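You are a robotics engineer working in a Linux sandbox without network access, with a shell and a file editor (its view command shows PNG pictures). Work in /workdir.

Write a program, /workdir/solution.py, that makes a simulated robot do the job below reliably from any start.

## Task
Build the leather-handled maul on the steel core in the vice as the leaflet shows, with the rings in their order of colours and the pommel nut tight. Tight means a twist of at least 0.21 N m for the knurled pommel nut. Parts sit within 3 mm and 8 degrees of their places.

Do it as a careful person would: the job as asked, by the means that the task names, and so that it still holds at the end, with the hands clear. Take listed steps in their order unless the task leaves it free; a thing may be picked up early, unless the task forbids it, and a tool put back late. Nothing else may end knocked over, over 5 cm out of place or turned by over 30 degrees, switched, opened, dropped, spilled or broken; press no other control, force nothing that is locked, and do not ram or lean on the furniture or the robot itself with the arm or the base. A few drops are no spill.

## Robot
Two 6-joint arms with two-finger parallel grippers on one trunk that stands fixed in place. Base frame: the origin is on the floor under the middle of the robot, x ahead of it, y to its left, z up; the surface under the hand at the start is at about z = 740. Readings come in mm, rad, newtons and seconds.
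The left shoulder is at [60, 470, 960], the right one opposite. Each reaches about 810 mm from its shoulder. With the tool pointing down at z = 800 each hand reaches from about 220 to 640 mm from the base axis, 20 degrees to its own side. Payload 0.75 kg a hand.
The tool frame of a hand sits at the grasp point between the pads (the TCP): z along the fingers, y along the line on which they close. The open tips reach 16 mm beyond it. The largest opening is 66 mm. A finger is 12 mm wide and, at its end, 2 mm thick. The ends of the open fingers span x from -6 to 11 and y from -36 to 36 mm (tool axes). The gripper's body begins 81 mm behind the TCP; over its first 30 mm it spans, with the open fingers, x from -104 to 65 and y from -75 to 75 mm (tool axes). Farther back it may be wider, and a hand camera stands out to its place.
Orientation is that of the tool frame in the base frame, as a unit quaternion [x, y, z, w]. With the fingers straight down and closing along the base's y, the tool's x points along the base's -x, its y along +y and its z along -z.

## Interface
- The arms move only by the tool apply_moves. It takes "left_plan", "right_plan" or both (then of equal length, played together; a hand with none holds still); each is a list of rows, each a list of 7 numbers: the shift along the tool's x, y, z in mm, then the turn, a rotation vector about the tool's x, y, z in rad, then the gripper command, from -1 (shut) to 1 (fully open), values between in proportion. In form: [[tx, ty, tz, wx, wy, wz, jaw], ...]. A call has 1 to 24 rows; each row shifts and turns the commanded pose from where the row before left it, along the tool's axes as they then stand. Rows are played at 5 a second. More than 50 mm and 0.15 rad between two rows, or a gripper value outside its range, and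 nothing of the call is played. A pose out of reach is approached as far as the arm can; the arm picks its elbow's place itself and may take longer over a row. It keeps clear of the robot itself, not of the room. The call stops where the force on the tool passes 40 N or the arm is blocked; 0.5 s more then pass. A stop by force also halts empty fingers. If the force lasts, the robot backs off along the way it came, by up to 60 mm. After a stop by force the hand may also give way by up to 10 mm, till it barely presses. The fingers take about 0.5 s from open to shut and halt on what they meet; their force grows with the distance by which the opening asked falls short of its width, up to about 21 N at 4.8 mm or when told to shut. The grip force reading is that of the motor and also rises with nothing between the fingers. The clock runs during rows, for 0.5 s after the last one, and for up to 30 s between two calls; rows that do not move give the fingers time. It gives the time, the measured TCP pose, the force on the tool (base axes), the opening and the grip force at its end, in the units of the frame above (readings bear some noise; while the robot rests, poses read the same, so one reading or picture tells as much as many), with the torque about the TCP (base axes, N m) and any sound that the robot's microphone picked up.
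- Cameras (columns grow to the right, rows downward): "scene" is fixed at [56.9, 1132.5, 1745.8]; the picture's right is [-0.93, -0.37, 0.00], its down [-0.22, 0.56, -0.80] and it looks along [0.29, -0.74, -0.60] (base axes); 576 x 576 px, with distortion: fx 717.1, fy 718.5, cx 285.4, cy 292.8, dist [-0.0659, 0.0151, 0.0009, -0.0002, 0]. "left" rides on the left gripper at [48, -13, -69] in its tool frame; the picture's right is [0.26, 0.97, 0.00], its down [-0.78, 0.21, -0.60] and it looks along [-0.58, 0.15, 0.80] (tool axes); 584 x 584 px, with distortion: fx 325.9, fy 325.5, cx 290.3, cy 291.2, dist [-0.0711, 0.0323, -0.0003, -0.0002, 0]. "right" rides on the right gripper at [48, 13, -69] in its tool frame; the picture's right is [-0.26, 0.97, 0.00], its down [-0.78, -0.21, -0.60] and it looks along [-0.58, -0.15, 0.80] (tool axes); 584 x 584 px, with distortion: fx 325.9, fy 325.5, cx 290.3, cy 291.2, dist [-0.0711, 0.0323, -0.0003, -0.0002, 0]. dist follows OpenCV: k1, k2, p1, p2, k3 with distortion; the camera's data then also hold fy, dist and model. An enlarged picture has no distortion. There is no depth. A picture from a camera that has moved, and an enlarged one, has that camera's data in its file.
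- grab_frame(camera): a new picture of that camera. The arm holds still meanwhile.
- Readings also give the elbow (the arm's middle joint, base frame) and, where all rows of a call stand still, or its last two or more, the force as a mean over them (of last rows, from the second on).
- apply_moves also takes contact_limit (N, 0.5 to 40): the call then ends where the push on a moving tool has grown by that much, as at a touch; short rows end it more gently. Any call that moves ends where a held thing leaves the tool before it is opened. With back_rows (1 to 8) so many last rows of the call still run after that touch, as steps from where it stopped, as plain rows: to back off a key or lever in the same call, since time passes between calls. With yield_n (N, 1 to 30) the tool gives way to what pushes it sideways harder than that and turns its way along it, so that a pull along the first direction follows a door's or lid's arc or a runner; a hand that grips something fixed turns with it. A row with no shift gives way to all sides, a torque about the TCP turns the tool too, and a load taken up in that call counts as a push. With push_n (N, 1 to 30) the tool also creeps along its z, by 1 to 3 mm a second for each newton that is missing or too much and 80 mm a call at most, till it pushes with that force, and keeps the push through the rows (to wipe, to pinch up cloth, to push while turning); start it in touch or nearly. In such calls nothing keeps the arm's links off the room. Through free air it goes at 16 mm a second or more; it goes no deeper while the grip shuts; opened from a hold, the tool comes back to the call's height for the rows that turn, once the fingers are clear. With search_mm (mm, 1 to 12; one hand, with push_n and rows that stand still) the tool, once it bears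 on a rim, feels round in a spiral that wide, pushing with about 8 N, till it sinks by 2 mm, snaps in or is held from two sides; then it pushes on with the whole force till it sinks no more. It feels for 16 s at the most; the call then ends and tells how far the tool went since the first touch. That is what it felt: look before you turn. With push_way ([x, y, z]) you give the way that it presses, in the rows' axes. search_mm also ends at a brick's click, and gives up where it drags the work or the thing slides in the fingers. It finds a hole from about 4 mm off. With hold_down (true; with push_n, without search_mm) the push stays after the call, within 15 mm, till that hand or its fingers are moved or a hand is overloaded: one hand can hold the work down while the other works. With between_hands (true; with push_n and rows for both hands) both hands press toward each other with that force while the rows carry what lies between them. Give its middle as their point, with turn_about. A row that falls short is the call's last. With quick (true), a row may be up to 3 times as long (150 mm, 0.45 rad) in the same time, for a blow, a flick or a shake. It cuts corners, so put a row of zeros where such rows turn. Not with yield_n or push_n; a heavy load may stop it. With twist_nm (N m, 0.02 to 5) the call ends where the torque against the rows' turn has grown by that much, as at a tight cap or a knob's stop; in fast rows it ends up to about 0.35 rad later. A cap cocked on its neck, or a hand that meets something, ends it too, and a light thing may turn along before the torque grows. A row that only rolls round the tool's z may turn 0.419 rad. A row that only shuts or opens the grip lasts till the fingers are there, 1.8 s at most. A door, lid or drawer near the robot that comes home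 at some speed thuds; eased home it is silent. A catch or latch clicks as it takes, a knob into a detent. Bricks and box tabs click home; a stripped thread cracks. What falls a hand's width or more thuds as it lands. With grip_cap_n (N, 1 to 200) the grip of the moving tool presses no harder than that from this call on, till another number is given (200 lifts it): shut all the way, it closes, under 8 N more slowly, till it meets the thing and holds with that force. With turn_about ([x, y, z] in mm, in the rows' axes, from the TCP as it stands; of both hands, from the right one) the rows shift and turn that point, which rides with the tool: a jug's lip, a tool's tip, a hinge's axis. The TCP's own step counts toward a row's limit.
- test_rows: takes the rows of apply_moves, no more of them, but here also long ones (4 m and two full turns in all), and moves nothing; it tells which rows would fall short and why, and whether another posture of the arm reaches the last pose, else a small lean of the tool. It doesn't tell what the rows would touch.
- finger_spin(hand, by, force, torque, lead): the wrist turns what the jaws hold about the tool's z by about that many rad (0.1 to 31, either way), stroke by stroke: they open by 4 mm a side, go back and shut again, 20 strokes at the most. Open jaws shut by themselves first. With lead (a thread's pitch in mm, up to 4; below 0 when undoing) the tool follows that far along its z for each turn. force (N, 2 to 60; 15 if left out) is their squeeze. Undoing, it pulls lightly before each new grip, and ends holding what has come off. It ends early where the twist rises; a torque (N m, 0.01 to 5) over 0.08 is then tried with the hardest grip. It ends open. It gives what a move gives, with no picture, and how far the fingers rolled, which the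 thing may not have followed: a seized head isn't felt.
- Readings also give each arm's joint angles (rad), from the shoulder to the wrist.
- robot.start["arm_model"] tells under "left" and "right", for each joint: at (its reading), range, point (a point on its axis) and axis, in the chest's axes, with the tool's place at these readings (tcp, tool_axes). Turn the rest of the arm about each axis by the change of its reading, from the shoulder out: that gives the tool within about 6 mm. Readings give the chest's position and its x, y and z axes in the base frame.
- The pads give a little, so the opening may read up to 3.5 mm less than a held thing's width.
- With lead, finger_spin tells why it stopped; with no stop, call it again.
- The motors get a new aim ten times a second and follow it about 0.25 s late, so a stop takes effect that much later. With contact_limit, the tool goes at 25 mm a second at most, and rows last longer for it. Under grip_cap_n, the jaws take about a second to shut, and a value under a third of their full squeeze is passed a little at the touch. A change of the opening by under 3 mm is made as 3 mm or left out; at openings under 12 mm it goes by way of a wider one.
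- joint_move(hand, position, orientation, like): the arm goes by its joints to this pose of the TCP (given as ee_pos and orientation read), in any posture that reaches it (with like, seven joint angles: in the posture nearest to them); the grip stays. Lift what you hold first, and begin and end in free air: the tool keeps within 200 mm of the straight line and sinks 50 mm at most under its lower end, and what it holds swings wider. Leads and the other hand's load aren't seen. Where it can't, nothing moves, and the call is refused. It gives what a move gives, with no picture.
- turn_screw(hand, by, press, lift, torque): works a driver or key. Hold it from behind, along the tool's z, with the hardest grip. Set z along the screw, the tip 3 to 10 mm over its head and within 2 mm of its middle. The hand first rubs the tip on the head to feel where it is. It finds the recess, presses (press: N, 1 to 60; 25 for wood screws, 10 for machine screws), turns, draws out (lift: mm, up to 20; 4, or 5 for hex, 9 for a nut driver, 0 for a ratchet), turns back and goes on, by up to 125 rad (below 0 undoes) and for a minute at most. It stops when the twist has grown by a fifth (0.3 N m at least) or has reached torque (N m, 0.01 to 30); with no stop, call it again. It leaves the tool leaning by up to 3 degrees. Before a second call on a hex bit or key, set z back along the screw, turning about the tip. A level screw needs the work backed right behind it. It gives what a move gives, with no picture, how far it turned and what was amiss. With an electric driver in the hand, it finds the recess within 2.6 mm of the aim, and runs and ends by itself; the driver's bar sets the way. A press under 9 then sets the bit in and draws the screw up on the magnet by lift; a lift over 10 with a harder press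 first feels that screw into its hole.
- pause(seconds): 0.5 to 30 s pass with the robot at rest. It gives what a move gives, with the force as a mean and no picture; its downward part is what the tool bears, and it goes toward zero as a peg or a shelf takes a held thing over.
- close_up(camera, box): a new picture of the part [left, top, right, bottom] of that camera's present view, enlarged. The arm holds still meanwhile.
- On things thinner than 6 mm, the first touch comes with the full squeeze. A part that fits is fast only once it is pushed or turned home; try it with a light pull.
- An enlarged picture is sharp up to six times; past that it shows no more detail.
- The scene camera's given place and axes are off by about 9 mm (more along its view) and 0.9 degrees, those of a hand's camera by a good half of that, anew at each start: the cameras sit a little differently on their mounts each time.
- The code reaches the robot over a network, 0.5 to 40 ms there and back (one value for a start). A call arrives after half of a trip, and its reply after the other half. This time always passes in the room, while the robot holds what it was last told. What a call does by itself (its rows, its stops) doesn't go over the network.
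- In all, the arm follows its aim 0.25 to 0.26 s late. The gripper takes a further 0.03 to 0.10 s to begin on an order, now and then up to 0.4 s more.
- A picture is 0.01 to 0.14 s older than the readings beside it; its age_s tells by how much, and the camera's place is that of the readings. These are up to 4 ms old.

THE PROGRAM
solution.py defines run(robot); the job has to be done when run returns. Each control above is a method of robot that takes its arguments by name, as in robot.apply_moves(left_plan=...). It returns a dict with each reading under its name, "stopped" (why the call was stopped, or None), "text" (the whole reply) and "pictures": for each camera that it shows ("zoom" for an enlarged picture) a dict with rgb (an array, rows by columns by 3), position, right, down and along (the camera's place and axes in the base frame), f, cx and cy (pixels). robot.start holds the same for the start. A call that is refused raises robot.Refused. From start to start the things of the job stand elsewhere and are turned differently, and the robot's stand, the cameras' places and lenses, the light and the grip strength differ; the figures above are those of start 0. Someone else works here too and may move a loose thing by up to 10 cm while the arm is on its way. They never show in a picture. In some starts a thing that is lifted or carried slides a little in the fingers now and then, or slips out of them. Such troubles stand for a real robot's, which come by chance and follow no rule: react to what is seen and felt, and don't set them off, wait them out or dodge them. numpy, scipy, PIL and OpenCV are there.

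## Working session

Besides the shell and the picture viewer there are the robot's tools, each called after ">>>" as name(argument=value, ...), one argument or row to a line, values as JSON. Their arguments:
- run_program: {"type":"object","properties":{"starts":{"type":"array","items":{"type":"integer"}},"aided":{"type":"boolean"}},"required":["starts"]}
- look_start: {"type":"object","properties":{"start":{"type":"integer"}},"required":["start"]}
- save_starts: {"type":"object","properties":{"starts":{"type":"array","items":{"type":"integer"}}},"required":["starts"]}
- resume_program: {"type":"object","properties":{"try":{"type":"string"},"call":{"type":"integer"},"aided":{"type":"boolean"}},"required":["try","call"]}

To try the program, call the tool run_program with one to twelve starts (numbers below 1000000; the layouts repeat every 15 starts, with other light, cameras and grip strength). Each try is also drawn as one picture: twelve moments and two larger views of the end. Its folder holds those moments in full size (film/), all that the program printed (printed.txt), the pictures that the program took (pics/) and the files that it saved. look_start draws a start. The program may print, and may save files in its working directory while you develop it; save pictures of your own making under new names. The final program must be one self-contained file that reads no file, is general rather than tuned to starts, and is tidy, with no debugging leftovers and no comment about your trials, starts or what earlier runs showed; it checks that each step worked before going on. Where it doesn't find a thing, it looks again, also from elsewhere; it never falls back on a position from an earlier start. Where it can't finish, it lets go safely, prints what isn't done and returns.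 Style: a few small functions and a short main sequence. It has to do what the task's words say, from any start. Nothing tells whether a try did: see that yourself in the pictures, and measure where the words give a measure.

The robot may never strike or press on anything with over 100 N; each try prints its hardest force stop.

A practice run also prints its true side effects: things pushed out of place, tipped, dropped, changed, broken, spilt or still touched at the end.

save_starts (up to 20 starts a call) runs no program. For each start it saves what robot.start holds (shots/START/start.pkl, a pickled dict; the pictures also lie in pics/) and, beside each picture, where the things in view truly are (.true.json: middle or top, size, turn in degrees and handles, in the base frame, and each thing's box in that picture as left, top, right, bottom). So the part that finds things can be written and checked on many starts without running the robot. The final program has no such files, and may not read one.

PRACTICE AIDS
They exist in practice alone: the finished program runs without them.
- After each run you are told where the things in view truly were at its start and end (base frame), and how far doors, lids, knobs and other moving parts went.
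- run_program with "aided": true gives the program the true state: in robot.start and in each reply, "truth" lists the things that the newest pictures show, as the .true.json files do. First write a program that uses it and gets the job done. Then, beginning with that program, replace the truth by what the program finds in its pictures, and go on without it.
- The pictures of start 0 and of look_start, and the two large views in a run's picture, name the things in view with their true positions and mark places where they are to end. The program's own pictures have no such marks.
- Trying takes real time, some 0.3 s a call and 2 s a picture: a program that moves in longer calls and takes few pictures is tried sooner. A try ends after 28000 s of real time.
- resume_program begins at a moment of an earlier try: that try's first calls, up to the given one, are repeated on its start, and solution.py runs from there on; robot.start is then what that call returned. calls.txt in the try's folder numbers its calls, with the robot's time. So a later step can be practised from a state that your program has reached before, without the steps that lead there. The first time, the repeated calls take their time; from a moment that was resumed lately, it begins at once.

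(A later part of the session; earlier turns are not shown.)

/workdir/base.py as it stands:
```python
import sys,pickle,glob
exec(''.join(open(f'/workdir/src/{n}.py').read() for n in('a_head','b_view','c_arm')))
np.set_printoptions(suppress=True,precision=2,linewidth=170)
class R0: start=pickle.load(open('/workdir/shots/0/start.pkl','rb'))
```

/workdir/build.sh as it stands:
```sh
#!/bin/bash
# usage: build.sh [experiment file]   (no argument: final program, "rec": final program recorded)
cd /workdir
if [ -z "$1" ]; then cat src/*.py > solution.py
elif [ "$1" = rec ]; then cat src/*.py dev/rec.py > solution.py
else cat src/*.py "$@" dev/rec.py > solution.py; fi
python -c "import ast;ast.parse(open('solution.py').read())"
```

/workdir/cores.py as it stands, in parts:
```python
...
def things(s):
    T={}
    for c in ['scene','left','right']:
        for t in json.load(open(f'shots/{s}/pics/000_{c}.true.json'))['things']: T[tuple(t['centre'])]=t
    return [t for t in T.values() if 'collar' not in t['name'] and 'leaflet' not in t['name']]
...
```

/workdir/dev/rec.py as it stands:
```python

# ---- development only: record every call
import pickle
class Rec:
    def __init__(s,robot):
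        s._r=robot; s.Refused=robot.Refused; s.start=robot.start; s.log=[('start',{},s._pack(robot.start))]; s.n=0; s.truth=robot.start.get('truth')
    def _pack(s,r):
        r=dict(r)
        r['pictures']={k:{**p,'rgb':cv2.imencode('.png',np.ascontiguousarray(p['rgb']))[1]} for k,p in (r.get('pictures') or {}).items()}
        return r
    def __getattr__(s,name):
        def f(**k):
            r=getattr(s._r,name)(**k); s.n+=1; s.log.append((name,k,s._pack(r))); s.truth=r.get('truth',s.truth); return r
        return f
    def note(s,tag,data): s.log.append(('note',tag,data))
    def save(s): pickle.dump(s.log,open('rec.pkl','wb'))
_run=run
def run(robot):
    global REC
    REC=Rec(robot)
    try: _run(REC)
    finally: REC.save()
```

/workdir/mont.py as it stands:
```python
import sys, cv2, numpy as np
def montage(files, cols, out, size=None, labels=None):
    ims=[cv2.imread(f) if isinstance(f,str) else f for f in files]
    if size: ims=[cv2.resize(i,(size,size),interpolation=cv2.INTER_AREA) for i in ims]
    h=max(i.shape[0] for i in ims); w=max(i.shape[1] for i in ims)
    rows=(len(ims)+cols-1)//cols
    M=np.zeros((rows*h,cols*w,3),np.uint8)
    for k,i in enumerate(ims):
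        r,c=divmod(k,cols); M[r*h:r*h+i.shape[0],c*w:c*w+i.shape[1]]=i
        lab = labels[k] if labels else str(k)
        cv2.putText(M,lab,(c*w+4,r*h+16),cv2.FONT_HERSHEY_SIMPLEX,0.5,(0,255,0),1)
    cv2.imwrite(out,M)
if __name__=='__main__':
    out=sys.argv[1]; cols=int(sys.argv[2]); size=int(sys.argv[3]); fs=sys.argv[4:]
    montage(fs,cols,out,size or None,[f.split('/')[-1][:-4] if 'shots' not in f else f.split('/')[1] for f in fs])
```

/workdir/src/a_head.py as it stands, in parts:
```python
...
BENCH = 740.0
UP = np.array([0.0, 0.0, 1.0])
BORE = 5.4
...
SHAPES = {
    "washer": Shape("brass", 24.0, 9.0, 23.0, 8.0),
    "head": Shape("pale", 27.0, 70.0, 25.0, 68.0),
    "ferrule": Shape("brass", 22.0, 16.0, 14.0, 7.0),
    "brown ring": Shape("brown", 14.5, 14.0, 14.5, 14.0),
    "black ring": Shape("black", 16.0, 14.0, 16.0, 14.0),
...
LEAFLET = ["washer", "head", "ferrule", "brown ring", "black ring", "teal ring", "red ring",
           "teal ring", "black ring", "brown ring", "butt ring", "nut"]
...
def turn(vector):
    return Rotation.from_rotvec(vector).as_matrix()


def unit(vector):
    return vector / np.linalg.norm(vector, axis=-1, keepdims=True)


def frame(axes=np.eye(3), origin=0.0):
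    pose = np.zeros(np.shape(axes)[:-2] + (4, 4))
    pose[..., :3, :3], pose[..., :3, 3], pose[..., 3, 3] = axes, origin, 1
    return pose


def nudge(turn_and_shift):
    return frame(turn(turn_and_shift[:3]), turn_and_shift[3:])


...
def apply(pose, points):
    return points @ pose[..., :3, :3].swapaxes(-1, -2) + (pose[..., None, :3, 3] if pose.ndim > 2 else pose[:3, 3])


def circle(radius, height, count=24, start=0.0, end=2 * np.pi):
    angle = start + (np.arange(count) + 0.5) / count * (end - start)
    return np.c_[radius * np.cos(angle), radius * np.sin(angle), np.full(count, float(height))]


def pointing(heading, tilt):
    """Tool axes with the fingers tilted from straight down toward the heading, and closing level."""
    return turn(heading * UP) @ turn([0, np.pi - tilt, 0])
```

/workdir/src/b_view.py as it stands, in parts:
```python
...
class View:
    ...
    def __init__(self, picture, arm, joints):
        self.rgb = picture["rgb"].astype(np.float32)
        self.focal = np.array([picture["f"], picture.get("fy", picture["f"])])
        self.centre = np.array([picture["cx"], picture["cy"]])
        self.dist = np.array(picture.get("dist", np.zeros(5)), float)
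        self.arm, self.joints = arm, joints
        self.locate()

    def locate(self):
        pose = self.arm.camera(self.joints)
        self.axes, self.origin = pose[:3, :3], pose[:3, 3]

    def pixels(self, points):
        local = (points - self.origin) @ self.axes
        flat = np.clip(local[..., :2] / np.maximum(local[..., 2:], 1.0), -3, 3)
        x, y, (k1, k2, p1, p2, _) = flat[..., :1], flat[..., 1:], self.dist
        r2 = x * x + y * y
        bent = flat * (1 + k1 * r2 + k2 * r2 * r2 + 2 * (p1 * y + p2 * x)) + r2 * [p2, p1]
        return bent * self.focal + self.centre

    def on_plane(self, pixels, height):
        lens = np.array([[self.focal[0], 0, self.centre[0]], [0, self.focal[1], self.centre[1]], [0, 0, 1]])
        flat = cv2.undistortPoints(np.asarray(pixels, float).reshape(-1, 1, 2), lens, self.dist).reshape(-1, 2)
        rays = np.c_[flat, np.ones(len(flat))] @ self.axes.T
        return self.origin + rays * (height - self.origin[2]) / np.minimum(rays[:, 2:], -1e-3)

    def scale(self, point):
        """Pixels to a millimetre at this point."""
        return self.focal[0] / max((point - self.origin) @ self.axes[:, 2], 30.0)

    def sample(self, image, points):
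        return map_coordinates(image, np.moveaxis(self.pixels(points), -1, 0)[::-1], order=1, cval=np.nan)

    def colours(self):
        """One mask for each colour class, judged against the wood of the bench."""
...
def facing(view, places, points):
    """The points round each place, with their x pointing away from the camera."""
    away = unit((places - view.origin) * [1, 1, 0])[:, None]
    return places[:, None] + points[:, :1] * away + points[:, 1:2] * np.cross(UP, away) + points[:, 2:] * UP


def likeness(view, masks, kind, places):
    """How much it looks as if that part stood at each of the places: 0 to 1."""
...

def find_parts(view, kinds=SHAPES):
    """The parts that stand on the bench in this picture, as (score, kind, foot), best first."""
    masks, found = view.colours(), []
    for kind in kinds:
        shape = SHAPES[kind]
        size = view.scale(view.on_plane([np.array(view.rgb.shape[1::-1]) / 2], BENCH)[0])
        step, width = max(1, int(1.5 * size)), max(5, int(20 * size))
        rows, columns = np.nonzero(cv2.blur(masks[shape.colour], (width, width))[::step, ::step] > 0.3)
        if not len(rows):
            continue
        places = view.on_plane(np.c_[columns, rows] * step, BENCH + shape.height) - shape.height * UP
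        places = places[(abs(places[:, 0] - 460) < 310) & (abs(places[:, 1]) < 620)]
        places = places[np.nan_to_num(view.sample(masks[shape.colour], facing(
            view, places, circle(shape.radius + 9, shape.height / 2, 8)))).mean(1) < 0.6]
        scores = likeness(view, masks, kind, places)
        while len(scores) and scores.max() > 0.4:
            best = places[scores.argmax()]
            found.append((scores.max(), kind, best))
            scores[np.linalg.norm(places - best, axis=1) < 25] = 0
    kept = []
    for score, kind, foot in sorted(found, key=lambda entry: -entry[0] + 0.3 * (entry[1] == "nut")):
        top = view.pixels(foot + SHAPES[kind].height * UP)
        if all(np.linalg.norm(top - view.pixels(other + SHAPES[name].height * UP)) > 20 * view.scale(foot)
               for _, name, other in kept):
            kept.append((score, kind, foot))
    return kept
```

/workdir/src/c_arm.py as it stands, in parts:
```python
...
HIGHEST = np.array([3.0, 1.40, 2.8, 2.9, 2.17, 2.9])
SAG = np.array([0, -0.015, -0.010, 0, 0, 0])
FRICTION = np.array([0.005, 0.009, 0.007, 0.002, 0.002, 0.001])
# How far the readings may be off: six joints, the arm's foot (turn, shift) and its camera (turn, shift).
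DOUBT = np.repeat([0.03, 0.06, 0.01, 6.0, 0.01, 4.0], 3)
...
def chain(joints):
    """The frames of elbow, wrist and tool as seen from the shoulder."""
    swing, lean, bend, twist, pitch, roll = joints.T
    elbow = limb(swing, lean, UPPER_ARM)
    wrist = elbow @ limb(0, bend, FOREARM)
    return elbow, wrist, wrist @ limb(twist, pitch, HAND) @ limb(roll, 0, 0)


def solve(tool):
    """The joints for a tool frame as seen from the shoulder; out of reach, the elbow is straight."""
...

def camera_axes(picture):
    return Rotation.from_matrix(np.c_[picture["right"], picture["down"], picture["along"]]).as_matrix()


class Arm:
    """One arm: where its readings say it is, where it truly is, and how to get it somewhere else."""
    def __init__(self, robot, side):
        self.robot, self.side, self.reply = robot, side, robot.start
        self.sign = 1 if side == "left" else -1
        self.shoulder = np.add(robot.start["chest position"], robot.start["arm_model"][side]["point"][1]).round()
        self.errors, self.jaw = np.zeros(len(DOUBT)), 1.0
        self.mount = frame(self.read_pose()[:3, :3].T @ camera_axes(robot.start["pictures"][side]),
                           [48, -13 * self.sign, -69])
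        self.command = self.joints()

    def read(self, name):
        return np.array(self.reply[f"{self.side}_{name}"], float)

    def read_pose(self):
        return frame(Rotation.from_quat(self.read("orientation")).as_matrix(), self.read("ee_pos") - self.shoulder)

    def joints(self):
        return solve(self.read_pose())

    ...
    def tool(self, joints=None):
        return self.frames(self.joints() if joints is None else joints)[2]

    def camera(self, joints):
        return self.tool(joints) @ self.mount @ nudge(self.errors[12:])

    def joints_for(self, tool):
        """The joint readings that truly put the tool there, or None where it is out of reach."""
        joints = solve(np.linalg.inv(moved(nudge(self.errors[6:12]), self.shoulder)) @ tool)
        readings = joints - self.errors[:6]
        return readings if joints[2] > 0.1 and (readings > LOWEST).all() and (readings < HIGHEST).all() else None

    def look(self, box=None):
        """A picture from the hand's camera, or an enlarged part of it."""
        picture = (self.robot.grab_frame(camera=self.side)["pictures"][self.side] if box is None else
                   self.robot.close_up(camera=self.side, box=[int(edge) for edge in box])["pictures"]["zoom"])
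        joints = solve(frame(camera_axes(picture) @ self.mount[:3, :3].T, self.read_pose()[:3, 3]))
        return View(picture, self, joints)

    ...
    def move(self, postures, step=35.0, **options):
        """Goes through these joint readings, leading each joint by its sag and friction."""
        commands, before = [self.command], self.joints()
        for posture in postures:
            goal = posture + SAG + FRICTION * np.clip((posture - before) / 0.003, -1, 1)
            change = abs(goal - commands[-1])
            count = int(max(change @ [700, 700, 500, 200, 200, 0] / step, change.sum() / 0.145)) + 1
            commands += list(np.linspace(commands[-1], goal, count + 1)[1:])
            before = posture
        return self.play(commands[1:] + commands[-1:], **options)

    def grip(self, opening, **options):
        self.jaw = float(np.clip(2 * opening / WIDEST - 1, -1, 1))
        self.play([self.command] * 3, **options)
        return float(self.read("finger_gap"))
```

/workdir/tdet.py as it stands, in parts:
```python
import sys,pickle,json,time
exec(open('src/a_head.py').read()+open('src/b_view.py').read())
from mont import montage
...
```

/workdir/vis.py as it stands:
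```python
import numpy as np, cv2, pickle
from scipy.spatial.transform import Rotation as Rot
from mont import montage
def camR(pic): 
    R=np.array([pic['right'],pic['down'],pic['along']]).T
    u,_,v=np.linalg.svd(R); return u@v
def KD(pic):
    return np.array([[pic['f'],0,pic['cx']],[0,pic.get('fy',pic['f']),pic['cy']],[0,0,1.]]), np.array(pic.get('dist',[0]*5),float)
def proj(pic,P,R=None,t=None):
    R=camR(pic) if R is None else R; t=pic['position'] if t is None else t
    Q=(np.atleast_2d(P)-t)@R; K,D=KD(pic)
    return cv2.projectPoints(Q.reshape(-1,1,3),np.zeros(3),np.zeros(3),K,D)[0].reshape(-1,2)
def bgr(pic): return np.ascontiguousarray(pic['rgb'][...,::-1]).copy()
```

```bash
cd /workdir; cat >> base.py <<'E'
def unpack(r):
    r=dict(r); r['pictures']={k:{**p,'rgb':cv2.imdecode(p['rgb'],1)} for k,p in r['pictures'].items()}; return r
def load(run): return pickle.load(open(f'/workdir/runs/{run}/rec.pkl','rb'))
class Replay:
    class Refused(Exception): pass
    def __init__(s,run):
        s.log=[e for e in load(run) if e[0]!='note']; s.start=unpack(s.log[0][2]); s.n=0
    def __getattr__(s,name):
        def f(**k):
            s.n+=1
            while s.log[s.n][0]!=name: s.n+=1
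            return unpack(s.log[s.n][2])
        return f
    def note(s,*a): pass
def views(run,first=0,last=10**9):
    L=[e for e in load(run) if e[0]!='note']
    class R:
        start=unpack(L[0][2])
        def grab_frame(**k): return unpack(cur)
        close_up=grab_frame
    arms={s:Arm(R,s) for s in('left','right')}; V=[]
    for i,(n,k,cur) in enumerate(L):
        if 'clock' in cur:
            for a in arms.values(): a.reply=cur
        if n in('grab_frame','close_up') and k['camera']!='scene' and first<=i<=last:
            v=arms[k['camera']].look(k.get('box')); v.call=i; v.truth=cur.get('truth'); v.reply=arms[k['camera']].reply; V.append(v)
    return list(arms.values()),V
E
cat > lag.py <<'E'
from base import *
import os
D=[]
for run in sorted(glob.glob('runs/010_*')):
    L=load(os.path.basename(run))
    class R: start=unpack(L[0][2])
    for h in('left','right'):
        a=Arm(R,h); T0=a.read_pose(); q0=a.joints(); rel=np.eye(4); S=[]
        for n,k,r in L:
            if n=='apply_moves' and h+'_plan' in k:
                P=[]
                for row in k[h+'_plan']: rel=rel@frame(turn(row[3:6]),row[:3]); P.append(rel)
                a.reply=r; q=a.joints()
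                if np.allclose(k[h+'_plan'][-1][:6],0,atol=1e-6): S.append((rel,q,np.sign(q-q0),abs(q-q0)))
                q0=q
        D.append((T0,S))
def arm_t(q):
    e,w,t=chain(q); d=np.array([np.cos(q[0]),np.sin(q[0]),0]); e,w,t=e[:3,3],w[:3,3],t[:3,3]; hand=w+(t-w)*.45
    return np.array([(.8*e/2+.85*(e+w)/2+.7*hand)@d,(.85*(w-e)/2+.7*(hand-e))@d])*9.81e-3
def res(x,show=False):
    out=[]
    for i,(T0,S) in enumerate(D):
        E=nudge(x[14+6*i:20+6*i]*[1e-3,1e-3,1e-3,1,1,1])
        for rel,q,s,d in S:
            lag=(solve(T0@E@rel)-q)*1000; t=arm_t(q)
            m=s*x[:6]; m[1]+=x[6]+x[7]*t[0]+s[1]*x[8]*abs(t[0]); m[2]+=x[9]+x[10]*t[1]+s[2]*x[11]*abs(t[1]); m[4]+=x[12]
            out.append((lag-m)*(d>.03))
    return np.array(out)
o=least_squares(lambda x:res(x).ravel(),np.zeros(14+6*len(D)),loss='soft_l1',f_scale=3,max_nfev=8)
print(o.x[:14]); print(o.x[14:].reshape(-1,6)[:6]); print(res(o.x).std(0))
for i,(T0,S) in enumerate(D[:4]): print(Rotation.from_matrix((T0@nudge(o.x[14+6*i:20+6*i]*[1e-3,1e-3,1e-3,1,1,1]))[:3,:3]).as_quat().round(4)*1000,Rotation.from_matrix(T0[:3,:3]).as_quat()*1000,(solve(T0@nudge(o.x[14+6*i:20+6*i]*[1e-3,1e-3,1e-3,1,1,1]))-solve(T0))*1000)
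E
timeout 570 python lag.py
```

```text
[  4.74   2.67 -15.25   6.78   4.51   6.56  -3.56  -2.45   1.45   3.68  -5.59   8.54  -3.07  -0.  ]
[[ 16.35 -17.59  -0.2    0.17  -0.04  -6.8 ]
 [-30.23 -17.55  -6.52   2.46  -0.26 -11.67]
 [ 16.87 -14.24   1.    -0.11  -0.15  -6.04]
 [-22.85 -12.69  -1.86   0.98  -1.75  -8.65]
 [ 18.59  -9.51   2.22   0.23   1.71  -6.34]
 [-19.47 -17.93  -1.26   1.59  -2.52 -10.42]]
[4.24 3.05 6.87 3.86 3.81 3.74]
[   0.9 1000.    -1.2    1.8] [  1.   999.95   7.    -7.  ] [ -1.86 -10.7  -10.46   2.66  -2.71  -1.41]
[  -6.3 1000.     5.2    2.7] [ -3.   999.93 -10.    -6.  ] [  4.64 -15.45 -17.19  -0.75  -2.31  -2.21]
[   0.5 1000.    -0.4    1.1] [  0.   999.95   8.    -6.  ] [ 0.08 -9.24 -9.52 -0.27 -3.32  1.04]
[  -3.9 1000.     2.4    1.3] [ -3.   999.94  -9.    -5.  ] [  0.07 -19.77   1.96  -0.08  -8.33  -1.82]
```

```bash
cd /workdir; python - <<'E'
from base import *
from mont import montage
A,V=views('010_start49')
montage([v.rgb[...,::-1].astype(np.uint8) for v in V],5,'v/a.png',290)
E
```

```text
(no output)
```

View /workdir/v/a.png

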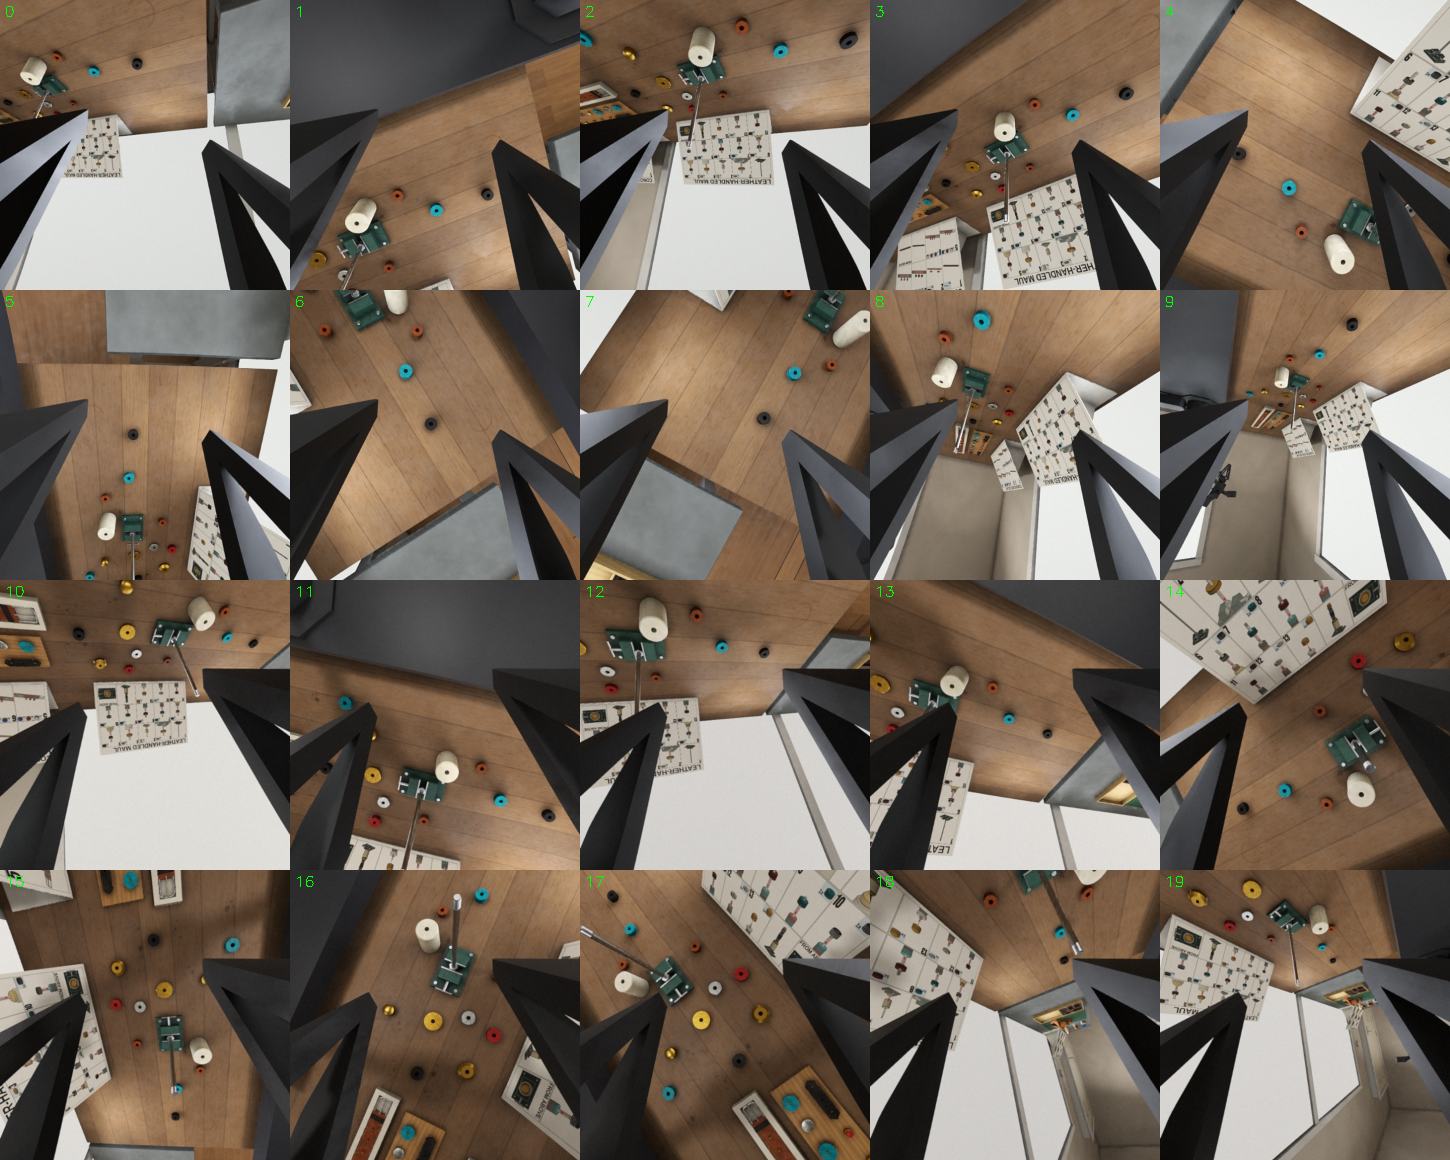

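```bash
cd /workdir; python - <<'E'
s=open('src/b_view.py').read()
a=s.index('    def on_plane'); b=s.index('    def scale')
s=s[:a]+'''    def flat(self, pixels):
        """Pixels as slopes of their rays in the camera's axes."""
        lens = np.array([[self.focal[0], 0, self.centre[0]], [0, self.focal[1], self.centre[1]], [0, 0, 1]])
        return cv2.undistortPoints(np.asarray(pixels, float).reshape(-1, 1, 2), lens, self.dist).reshape(-1, 2)

    def on_plane(self, flat, height):
        rays = np.c_[flat, np.ones(len(flat))] @ self.axes.T
        return self.origin + rays * (height - self.origin[2]) / np.minimum(rays[:, 2:], -1e-3)

'''+s[b:]
a=s.index('def find_parts')
s=s[:a]+'''def best_near(score, start, reach, levels=3, count=7):
    """The best point of ever finer grids round the start; an axis without reach stays as it is."""
    reach = np.array(reach, float)
    for _ in range(levels):
        grid = np.stack(np.meshgrid(*[np.linspace(-r, r, count if r else 1) for r in reach]), -1).reshape(-1, len(reach))
        scores = score(start + grid)
        start, reach = start + grid[scores.argmax()], reach * 2 / (count - 1)
    return start, scores.max()


def centre_on_hole(view, top):
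    """The middle of the dark hole near that point of a part's top."""
    rim = np.clip(1.0 / view.scale(top), 0.4, 2.0)

    def darkness(tops):
        inside, outside = (view.sample(view.bright, tops[:, None] + circle(BORE + side, 0, 32)) for side in (-rim, rim))
        step = np.nan_to_num(outside - inside)
        return (np.sign(step) * np.sqrt(abs(step))).mean(1)

    return best_near(darkness, top, [4, 4, 0], 4)[0]


Sighting = namedtuple("Sighting", "view kind score flat")


def find_parts(view, kinds=SHAPES):
    """The parts that stand on the bench in this picture, each with the ray to the middle of its top."""
    masks, found = view.colours(), []
    size = view.scale(view.origin * [1, 1, 0] + BENCH * UP + 150 * view.axes[:, 2] * [1, 1, 0])
    step, width = max(2, int(1.5 * size)), max(5, int(12 * size))
    for kind in kinds:
        shape = SHAPES[kind]
        rows, columns = np.nonzero(cv2.blur(masks[shape.colour], (width, width))[::step, ::step] > 0.2)
        if not len(rows):
            continue
        places = view.on_plane(view.flat(np.c_[columns, rows] * step), BENCH + shape.height) - shape.height * UP
        places = places[(abs(places[:, 0] - 460) < 330) & (abs(places[:, 1]) < 620)
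                        & (unit(view.origin - places)[:, 2] > 0.45)]
        places = places[np.nan_to_num(view.sample(masks[shape.colour], facing(
            view, places, circle(shape.radius + 9, shape.height / 2, 8)))).mean(1) < 0.6]
        scores = likeness(view, masks, kind, places)
        while len(scores) and scores.max() > 0.4:
            best = places[scores.argmax()]
            found.append((scores.max(), kind, best + shape.height * UP))
            scores[np.linalg.norm(places - best, axis=1) < 25] = 0
    kept = []
    for score, kind, top in sorted(found, key=lambda entry: -entry[0] + 0.3 * (entry[1] == "nut")):
        if all(np.linalg.norm(view.pixels(top) - view.pixels(other)) > 20 * view.scale(top) for _, _, other in kept):
            kept.append((score, kind, top if kind == "nut" else centre_on_hole(view, top)))
    return [Sighting(view, kind, score, view.flat(view.pixels(top))[0]) for score, kind, top in kept]


'''
s=s.replace('''        self.focal =''','''        self.bright = self.rgb.max(2)
        self.focal =''',1)
open('src/b_view.py','w').write(s)
E
cat > src/d_survey.py <<'E'
# ---------------------------------------------------------------- survey

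class Part:
    """A part with the place of its foot and the sightings that place rests on."""

    def __init__(self, kind, foot, sightings=()):
        self.kind, self.shape, self.foot, self.sightings = kind, SHAPES[kind], foot, list(sightings)


def foot_of(sighting):
    height = SHAPES[sighting.kind].height
    return sighting.view.on_plane(sighting.flat[None], BENCH + height)[0] - height * UP


def gather(sightings, kind, gate):
    """The places where most pictures agree on a part of that kind, as many as the leaflet has."""
    pool, parts = [sighting for sighting in sightings if sighting.kind == kind], []
    while pool and len(parts) < LEAFLET.count(kind):
        feet = np.array([foot_of(sighting) for sighting in pool])
        near = np.linalg.norm(feet[:, None] - feet, axis=2) < gate
        group = near[(near @ [sighting.score - 0.3 for sighting in pool]).argmax()]
        parts.append(Part(kind, np.median(feet[group], axis=0), [s for s, inside in zip(pool, group) if inside]))
        pool = [s for s, foot in zip(pool, feet) if np.linalg.norm(foot - parts[-1].foot) > max(gate, 25)]
    return parts


def adjust(arms, parts, slack):
    """Fits the errors of both arms and the parts' places to all sightings; slack is in pixels."""
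    pairs = [(number, sighting) for number, part in enumerate(parts) for sighting in part.sightings]
    numbers = np.array([number for number, _ in pairs])
    owners = np.array([arms.index(sighting.view.arm) for _, sighting in pairs])
    joints = np.array([sighting.view.joints for _, sighting in pairs])
    flats = np.array([sighting.flat for _, sighting in pairs])
    weights = np.array([[60 if sighting.kind == "nut" else 326] for _, sighting in pairs])
    heights = [BENCH + part.shape.height for part in parts]

    def misses(values):
        cameras = np.zeros((len(pairs), 4, 4))
        for index, (arm, errors) in enumerate(zip(arms, values[:36].reshape(2, -1))):
            arm.errors = errors * DOUBT
            cameras[owners == index] = arm.camera(joints[owners == index])
        tops = np.c_[values[36:].reshape(-1, 2), heights][numbers]
        local = np.einsum("nij,ni->nj", cameras[:, :3, :3], tops - cameras[:, :3, 3])
        return np.r_[((local[:, :2] / local[:, 2:] - flats) * weights).ravel() / slack, values[:36] / 2]

    start = np.concatenate([arm.errors / DOUBT for arm in arms] + [part.foot[:2] for part in parts])
    values = least_squares(misses, start, loss="cauchy", x_scale="jac", max_nfev=25, ftol=1e-5).x
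    left_over = misses(values)[:-36] * slack
    for part, place in zip(parts, values[36:].reshape(-1, 2)):
        part.foot = np.r_[place, BENCH]
    return np.linalg.norm(left_over.reshape(-1, 2), axis=1)


def calibrate(arms, views):
    """Finds the parts and the arms' errors together, beginning with the parts that are one of a kind."""
    sightings = [sighting for view in views for sighting in find_parts(view)]
    for gate, slack, most in ((150, 20, 1), (60, 5, 1), (30, 2, 2), (12, 0.6, 2)):
        parts = [part for kind in SHAPES if LEAFLET.count(kind) <= most for part in gather(sightings, kind, gate)]
        misses = adjust(arms, parts, slack)
        for view in views:
            view.locate()
    return parts, misses


E
cat >> base.py <<'E'
exec(open('/workdir/src/d_survey.py').read())
from cores import things
def kind(t):
    n=t['name']; s=int(t['size'][0])
    if 'handle' in n: return {29:'brown',32:'black',34:'teal',35:'red'}[s]+' ring'
    return {'washer':'washer','head':'head','ferrule':'ferrule','ring':'butt ring','nut':'nut'}.get(n.split()[-1])
def align(P,Q):
    a,b=P.mean(0),Q.mean(0); z=((P-a)@[1,1j]).conj()@((Q-b)@[1,1j]); r=z/abs(z)
    f=lambda X:(lambda w:np.c_[w.real,w.imag]+b)(((np.atleast_2d(X)-a)@[1,1j])*r)
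    return f,np.degrees(np.angle(r)),b-a
E
cat > tcal.py <<'E'
from base import *
import time,os
for run in sorted(glob.glob('runs/'+sys.argv[1]+'_*')):
    run=os.path.basename(run); s=int(run.split('start')[1]); t0=time.time()
    A,V=views(run); V=V[:20]; parts,m=calibrate(A,V); T=things(s%15)
    Q=np.array([min((t['centre'][:2] for t in T if kind(t)==p.kind),key=lambda c:np.linalg.norm(c-p.foot[:2])) for p in parts]); P=np.array([p.foot[:2] for p in parts])
    f,ang,sh=align(P,Q)
    print(s,len(parts),[len(p.sightings) for p in parts],'px',np.percentile(m,[50,90]),'ang %.2f'%ang,sh,'err',np.linalg.norm(f(P)-Q,axis=1).round(1),'%.0fs'%(time.time()-t0))
    pickle.dump(([a.errors for a in A],[(p.kind,p.foot) for p in parts]),open(f'runs/{run}/cal.pkl','wb'))
E
timeout 570 python tcal.py 010
```

```text
0 12 [14, 5, 13, 14, 11, 19, 13, 12, 9, 10, 19, 17] px [0.27 1.19] ang -1.18 [ 2.58 -8.49] err [0.5 0.3 0.5 0.2 0.4 0.3 0.2 0.8 0.5 0.2 0.1 0.5] 7s
1 12 [15, 7, 19, 18, 11, 17, 8, 15, 5, 6, 10, 17] px [0.16 0.31] ang 0.29 [0.77 0.87] err [0.3 0.6 0.7 0.2 0.3 0.4 0.3 0.2 0.3 0.4 0.4 1.6] 7s
2 12 [13, 9, 17, 16, 13, 16, 16, 16, 5, 18, 16, 20] px [0.17 0.4 ] ang 0.53 [-3.65  3.44] err [0.3 0.5 0.6 0.7 0.3 0.1 0.6 0.2 0.8 0.4 0.5 1.1] 7s
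26 12 [8, 14, 12, 11, 7, 13, 10, 10, 12, 10, 7, 15] px [0.26 0.73] ang 0.16 [1.19 3.58] err [0.2 0.6 1.  0.5 1.2 0.2 1.5 0.6 0.8 0.6 1.6 5.3] 7s
36 12 [6, 12, 11, 13, 6, 20, 17, 17, 4, 16, 13, 19] px [0.23 0.46] ang 0.88 [-0.4   7.48] err [0.6 0.4 0.3 0.6 0.8 0.2 0.7 0.6 0.4 0.3 0.3 1. ] 7s
49 12 [9, 12, 3, 18, 11, 14, 7, 18, 3, 8, 9, 7] px [0.18 0.39] ang -0.65 [-2.74 -5.38] err [0.6 0.1 0.4 0.6 0.4 0.2 0.5 0.3 0.5 0.4 0.3 0.2] 6s
52 12 [18, 14, 17, 9, 8, 16, 13, 15, 15, 13, 4, 17] px [0.16 0.31] ang 0.28 [-3.08  1.66] err [0.5 0.3 0.3 0.3 0.4 0.3 0.3 0.2 0.4 0.6 0.1 0.9] 7s
9 12 [16, 7, 15, 15, 5, 19, 14, 18, 15, 18, 16, 19] px [0.16 0.41] ang 0.31 [0.26 3.06] err [0.7 0.4 0.4 0.1 0.4 0.1 0.4 0.4 0.5 0.3 0.2 1.7] 7s
```

```bash
cd /workdir; cat >> base.py <<'E'
def calibrated(run,**k):
    A,V=views(run,**k); E,P=pickle.load(open(f'/workdir/runs/{run}/cal.pkl','rb'))
    for a,e in zip(A,E): a.errors=e
    for v in V: v.locate()
    return A,V,[Part(*p) for p in P]
from mont import montage
def bgr(v): return np.ascontiguousarray(v.rgb[...,::-1].astype(np.uint8))
def crop(v,P,half,size=200,pts=None):
    u=v.pixels(P); k=size/(2*half); M=np.array([[k,0,size/2-k*u[0]],[0,k,size/2-k*u[1]]]); im=cv2.warpAffine(bgr(v),M,(size,size),flags=cv2.INTER_CUBIC)
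    if pts is not None:
        for w in (v.pixels(pts)-u)*k+size/2: cv2.circle(im,(int(w[0]*16),int(w[1]*16)),10,(0,255,0),-1,cv2.LINE_AA,4)
    return im
E
cat > tcore.py <<'E'
from base import *
import os,time
def contrast(view,inner,outer):
    d=np.stack([view.sample(view.rgb[...,c],outer)-view.sample(view.rgb[...,c],inner) for c in range(3)],-1)
    return np.sqrt(np.nan_to_num(np.linalg.norm(d,axis=-1)))
def vice(V):
    g=np.stack(np.meshgrid(np.arange(250,700,4.),np.arange(-400,400,4.),[BENCH+20]),-1)[:,:,0]
    votes=np.array([v.sample(v.colours()['green'],g) for v in V]); m=cv2.blur(np.nan_to_num(votes).mean(0),(21,33))
    best=g[np.unravel_index(m.argmax(),m.shape)]; return best
def shaft(V,R,zs,coarse=0):
    def score(P):
        tot=0
        for v in V:
            w=max(.8/v.scale(np.r_[P[0,:2],zs.mean()]),coarse)
            side=lambda r:facing(v,P,np.array([[0,s*r,z] for s in(-1,1) for z in zs]))
            tot=tot+contrast(v,side(R-w),side(R+w)).mean(1)
        return tot/len(V)
    return score
ims=[]
for run in sorted(glob.glob('runs/010_*')):
    run=os.path.basename(run); s=int(run.split('start')[1]); A,V,parts=calibrated(run); t0=time.time()
    c=vice(V); c[2]=0
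    zs=np.arange(800,985,6.)
    p,sc=best_near(shaft(V,5,zs,1),c,[20,20,0],1,21); p,sc=best_near(shaft(V,5,zs),p,[3,3,0],3)
    up=best_near(shaft(V,5,zs[16:]),p,[2,2,0],3)[0]; lo=best_near(shaft(V,5,zs[:16]),p,[2,2,0],3)[0]
    each=[best_near(shaft([v for v in V if v.arm is a],5,zs[16:]),p,[2,2,0],3)[0]-p for a in A]
    rs=np.arange(4,6.1,.1); r=rs[np.argmax([shaft(V,r,zs)(p[None])[0] for r in rs])]
    def top(P):
        tot=0
        for v in V:
            w=.8/v.scale(P[0]); tot=tot+contrast(v,facing(v,P,circle(4.5-w,-w/2,8,-1,1)),facing(v,P,circle(4.5+w,w/2,8,-1,1))).mean(1)
        return tot/len(V)
    t,ts=best_near(top,p+990*UP,[0,0,20],2,41)
    print(s,'vice',c[:2],'core',t,'sc %.1f %.1f'%(sc,ts),'r %.1f'%r,'up-lo',(up-lo)[:2],'arms',each[0][:2],each[1][:2],'%.1f'%(time.time()-t0))
    near=sorted((v for v in V if (abs(v.pixels(t)-292)<270).all()),key=lambda v:-v.scale(t))[:6]
    ims+=[crop(v,t-5*UP,16*v.scale(t),150,t+np.r_[circle(5,0,12)]) for v in near]
    pickle.dump(t,open(f'runs/{run}/core.pkl','wb'))
montage(ims,12,'v/a.png')
E
timeout 570 python tcore.py
```

```text
0 vice [458. 128.] core [462.89 128.22 969.25] sc 5.1 4.1 r 4.9 up-lo [ 0.3 -0.3] arms [0.22 0.  ] [-0.22 -1.26] 1.7
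1 vice [462. 168.] core [464.56 169.   989.  ] sc 5.8 5.7 r 5.0 up-lo [ 0.   -0.44] arms [0.22 1.48] [ 0.  -0.3] 1.6
2 vice [462.  24.] core [468.22  15.78 989.15] sc 5.9 5.0 r 4.8 up-lo [-0.15  0.15] arms [ 0.   -0.22] [-0.07  0.22] 1.5
26 vice [ 462. -120.] core [ 464.   -134.22  989.6 ] sc 7.2 4.4 r 4.9 up-lo [-0.15  0.3 ] arms [0.07 0.81] [-0.15  0.  ] 1.5
36 vice [462. -28.] core [464.56 -37.11 989.3 ] sc 5.6 5.2 r 4.6 up-lo [-0.22  0.15] arms [-0.22  0.15] [ 0.3  -0.52] 1.5
49 vice [ 462. -112.] core [ 466.78 -123.11  969.1 ] sc 5.2 4.3 r 4.6 up-lo [-0.22  0.52] arms [ 0.   -0.15] [ 1.11 -1.7 ] 1.5
52 vice [ 462. -120.] core [ 468.44 -132.33  988.8 ] sc 5.0 4.3 r 5.0 up-lo [ 0.89 -1.85] arms [-0.59  1.56] [-0.07 -0.22] 1.4
9 vice [462.  24.] core [464.67  16.22 989.05] sc 6.9 4.9 r 4.8 up-lo [-0.22 -0.15] arms [0.   1.33] [-0.07 -0.15] 1.4
```

View /workdir/v/a.png

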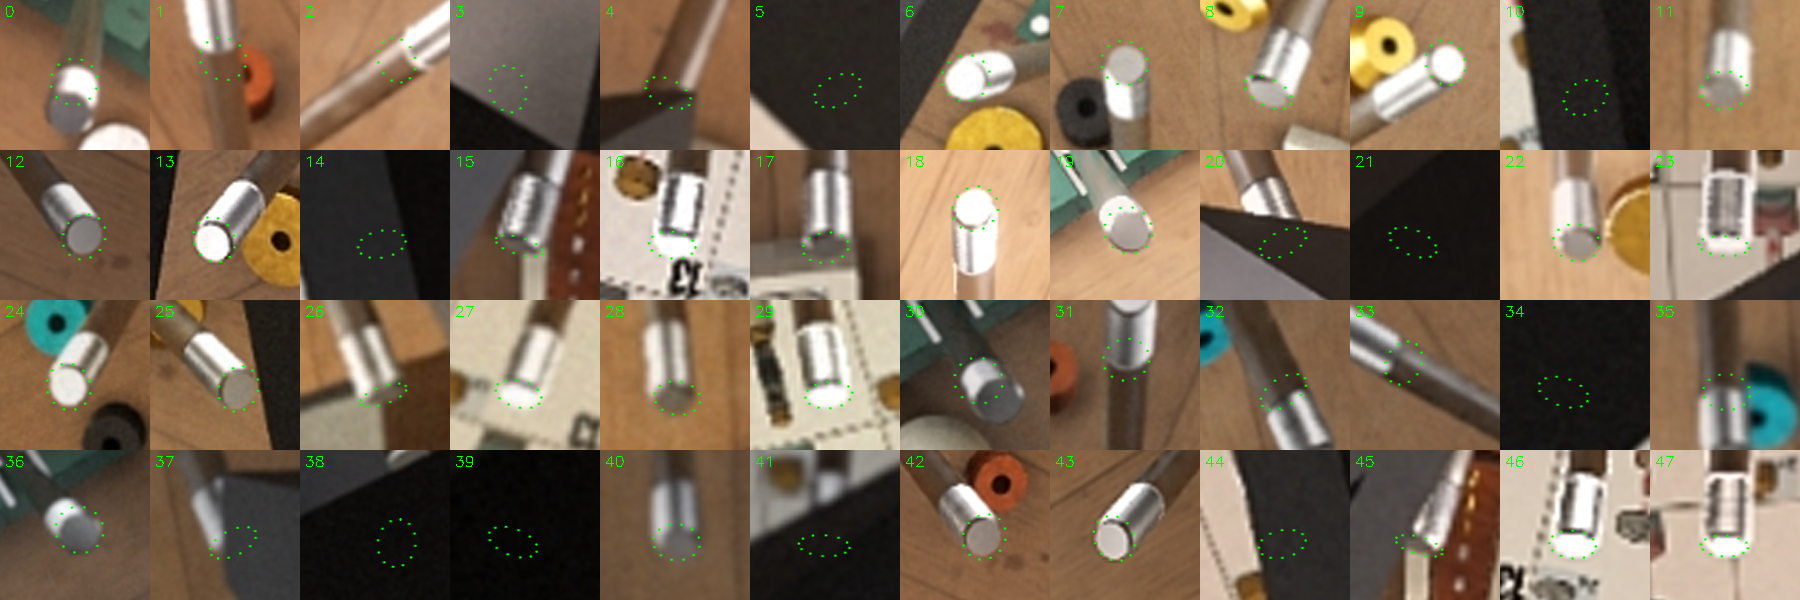

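```bash
cd /workdir; python - <<'E'
s=open('src/c_arm.py').read()
s=s.replace('''SAG = np.array([0, -0.015, -0.010, 0, 0, 0])
FRICTION = np.array([0.005, 0.009, 0.007, 0.002, 0.002, 0.001])
''','')
s=s.replace('''def camera_axes''','''def lead(joints, way):
    """How far the command must lie beyond these readings, for the sag and for friction that way."""
    out = np.hypot(*chain(joints)[1][:2, 3])
    return (np.array([0, -3.5 - 0.03 * out, -10, 0, -2, 0]) + way * np.array([5, 2.7 + 0.018 * out, 7, 3, 2, 2])) / 1000


def camera_axes''')
s=s.replace("self.command = self.joints()\n\n    def read(","self.command = self.joints() + lead(self.joints(), 0)\n\n    def read(")
s=s.replace("posture + SAG + FRICTION * np.clip((posture - before) / 0.003, -1, 1)","posture + lead(posture, np.clip((posture - before) / 0.003, -1, 1))")
open('src/c_arm.py','w').write(s)
s=open('src/d_survey.py').read()
s=s.replace('''class Part:''','''# Postures of the left arm (mirrored for the right), high over the bench and unlike each other.
PARK = np.array([0.0, -0.5, 1.7, 0.0, 1.6, 0.0])
SURVEY = np.array([[-0.5, -0.6, 1.8, 0.0, 1.45, 0.0], [-1.0, 0.5, 1.0, -0.25, 2.05, -0.55],
                   [-1.35, 0.3, 1.2, 0.4, 1.3, -0.9], [-1.2, 0.7, 0.55, 0.0, 1.9, -0.5],
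                   [-0.85, 0.8, 0.6, 0.65, 1.5, 2.0], [-0.45, 0.6, 0.6, 0.4, 2.05, 1.45],
                   [-0.2, 0.8, 0.55, -0.7, 2.0, -1.35], [0.0, 0.5, 1.1, -0.65, 1.3, -1.85],
                   [-0.25, 0.55, 0.95, -0.5, 1.45, 1.15], [0.55, -0.4, 1.75, -0.7, 1.85, 1.6]])


class Part:''',1)
s+='''def survey(arms):
    for arm in arms[::-1]:
        arm.move([PARK])
    views = []
    for arm in arms:
        for posture in SURVEY:
            arm.move([posture * [arm.sign, 1, 1, arm.sign, 1, arm.sign]])
            views.append(arm.look())
        arm.move([PARK])
    return views


'''
open('src/d_survey.py','w').write(s)
E
cat > dev/e_photo.py <<'E'
def looking(arm,eye,target):
    z=unit(np.array(target,float)-eye); best=None
    for a in np.arange(0,6.28,.1):
        x=turn(z*a)@unit(np.cross(z,UP)); q=arm.joints_for(frame(np.c_[x,np.cross(z,x),z],eye)@np.linalg.inv(arm.mount))
        if q is not None and (best is None or abs(q[[3,5]]).sum()<abs(best[[3,5]]).sum()): best=q
    return best
def run(robot):
    L,R=arms=[Arm(robot,s) for s in('left','right')]
    parts,m=calibrate(arms,survey(arms)); print(np.percentile(m,[50,90]))
    pickle.dump(([a.errors for a in arms],[(p.kind,p.foot) for p in parts]),open('cal.pkl','wb'))
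    P=np.array([330,170,1080.]); q=looking(R,P+[-30,-330,60],P+[0,0,90]); print(q); R.move([q])
    for jaw in(40,0):
      L.grip(jaw)
      for h in(0,-90,-180)[:3 if jaw else 2]:
        q=L.joints_for(frame(pointing(np.radians(h),0),P)); L.move([q]); print(((L.joints()-q)*1000).round())
        v=R.look(); robot.note('hand',L.tool())
        for c,w in((P+[0,0,70],190),(P+[0,0,10],50)):
            u=v.pixels(c); w=w*v.scale(c); R.look(np.clip([u[0]-w,u[1]-w,u[0]+w,u[1]+w],0,584))
        L.look()
E
./build.sh dev/e_photo.py
```

```text
(no output)
```

>>> run_program(
  starts=[2],
  aided=true,
)

```text
start 2: the program ran to its end; ended at 226 s after 94 calls; force stops 0; side effects: none; picture: runs/011_start2/film.png
truly, at the start (base frame, mm): wide brass washer middle [374.0, 196.0, 744.0], turned -49.0 degrees; maul head middle [599.0, 220.0, 775.0], turned -80.0 degrees; tapered brass ferrule middle [307.0, 35.0, 748.0], turned -175.0 degrees; leather handle ring middle [249.0, -60.0, 747.0], turned -172.0 degrees; leather handle ring middle [570.0, 1.0, 747.0], turned -176.0 degrees; leather handle ring middle [626.0, 32.0, 747.0], turned -44.0 degrees; leather handle ring middle [466.0, -98.0, 747.0], turned -119.0 degrees; leather handle ring middle [293.0, 257.0, 747.0], turned 118.0 degrees; leather handle ring middle [321.0, -116.0, 747.0], turned -144.0 degrees; leather handle ring middle [466.0, 129.0, 747.0], turned -170.0 degrees; steel butt ring middle [565.0, -89.0, 745.0], turned 105.0 degrees; knurled pommel nut middle [384.0, -3.0, 751.0], turned -81.0 degrees
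truly, at the end (base frame, mm): wide brass washer middle [374.0, 196.0, 744.0], turned -49.0 degrees; maul head middle [599.0, 220.0, 775.0], turned -80.0 degrees; tapered brass ferrule middle [307.0, 35.0, 748.0], turned -175.0 degrees; leather handle ring middle [570.0, 1.0, 747.0], turned -176.0 degrees; leather handle ring middle [626.0, 32.0, 747.0], turned -44.0 degrees; leather handle ring middle [466.0, -98.0, 747.0], turned -119.0 degrees; leather handle ring middle [293.0, 257.0, 747.0], turned 118.0 degrees; leather handle ring middle [466.0, 129.0, 747.0], turned -170.0 degrees; steel butt ring middle [565.0, -89.0, 745.0], turned 105.0 degrees; knurled pommel nut middle [384.0, -3.0, 751.0], turned -81.0 degrees
[0.18327909 0.31817307]
[ 0.97745984 -0.04530529  1.74264909  0.34319652  0.30163076 -1.37711341]
[-1.  5.  3.  3. -2.  3.]
[ -2.   3.  -1.  -0.  -2. -10.]
[ -0.   1.   0.   1.   3. -12.]
[ 0. -1.  3.  1. -5.  3.]
[-0. -1.  2.  2. -1. -4.]
```

```bash
cd /workdir; cat > thand.py <<'E'
from base import *
A,V,P=calibrated('011_start2'); H=[e[2] for e in load('011_start2') if e[0]=='note']; V=V[20:]
def rect(v,T,ax,lim,zl,k,step):
    a=np.arange(lim[0],lim[1],1/k); z=np.arange(zl[0],zl[1],1/k); G=np.zeros((len(z),len(a),3)); G[...,ax]=a; G[...,2]=z[:,None]
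    u=v.pixels(apply(T,G.reshape(-1,3))).reshape(len(z),len(a),2).astype(np.float32)
    im=cv2.remap((255*(bgr(v)/255.)**.6).astype(np.uint8),u[...,0],u[...,1],cv2.INTER_LINEAR); o=im.copy()
    for x in range(int(np.ceil(lim[0]/step))*step,lim[1],step): cv2.line(o,(int((x-lim[0])*k),0),(int((x-lim[0])*k),9999),(0,0,255) if x==0 else (0,255,0)); cv2.putText(im,str(x),(int((x-lim[0])*k)-8,im.shape[0]-4),0,.35,(255,0,0))
    for x in range(int(np.ceil(zl[0]/step))*step,zl[1],step): cv2.line(o,(0,int((x-zl[0])*k)),(9999,int((x-zl[0])*k)),(0,0,255) if x==0 else (0,255,0)); cv2.putText(im,str(x),(0,int((x-zl[0])*k)+4),0,.35,(255,0,0))
    return cv2.addWeighted(im,.8,o,.2,0)
for i in range(5): print(apply(np.linalg.inv(H[i]),V[4*i].origin))
ims=[rect(V[4*3+1],H[3],0,(-140,100),(-220,30),2.4,20),rect(V[4*1+1],H[1],1,(-120,120),(-220,30),2.4,20),rect(V[4*3+2],H[3],0,(-40,40),(-55,28),7.2,5),rect(V[4*1+2],H[1],1,(-40,40),(-55,28),7.2,5)]
montage(ims,2,'v/a.png')
E
python thand.py
```

```text
[  26.68 -332.27  -60.1 ]
[-331.21  -29.93  -56.05]
[-31.66 332.36 -56.81]
[  27.38 -332.5   -54.29]
[-332.53  -29.36  -55.24]
```

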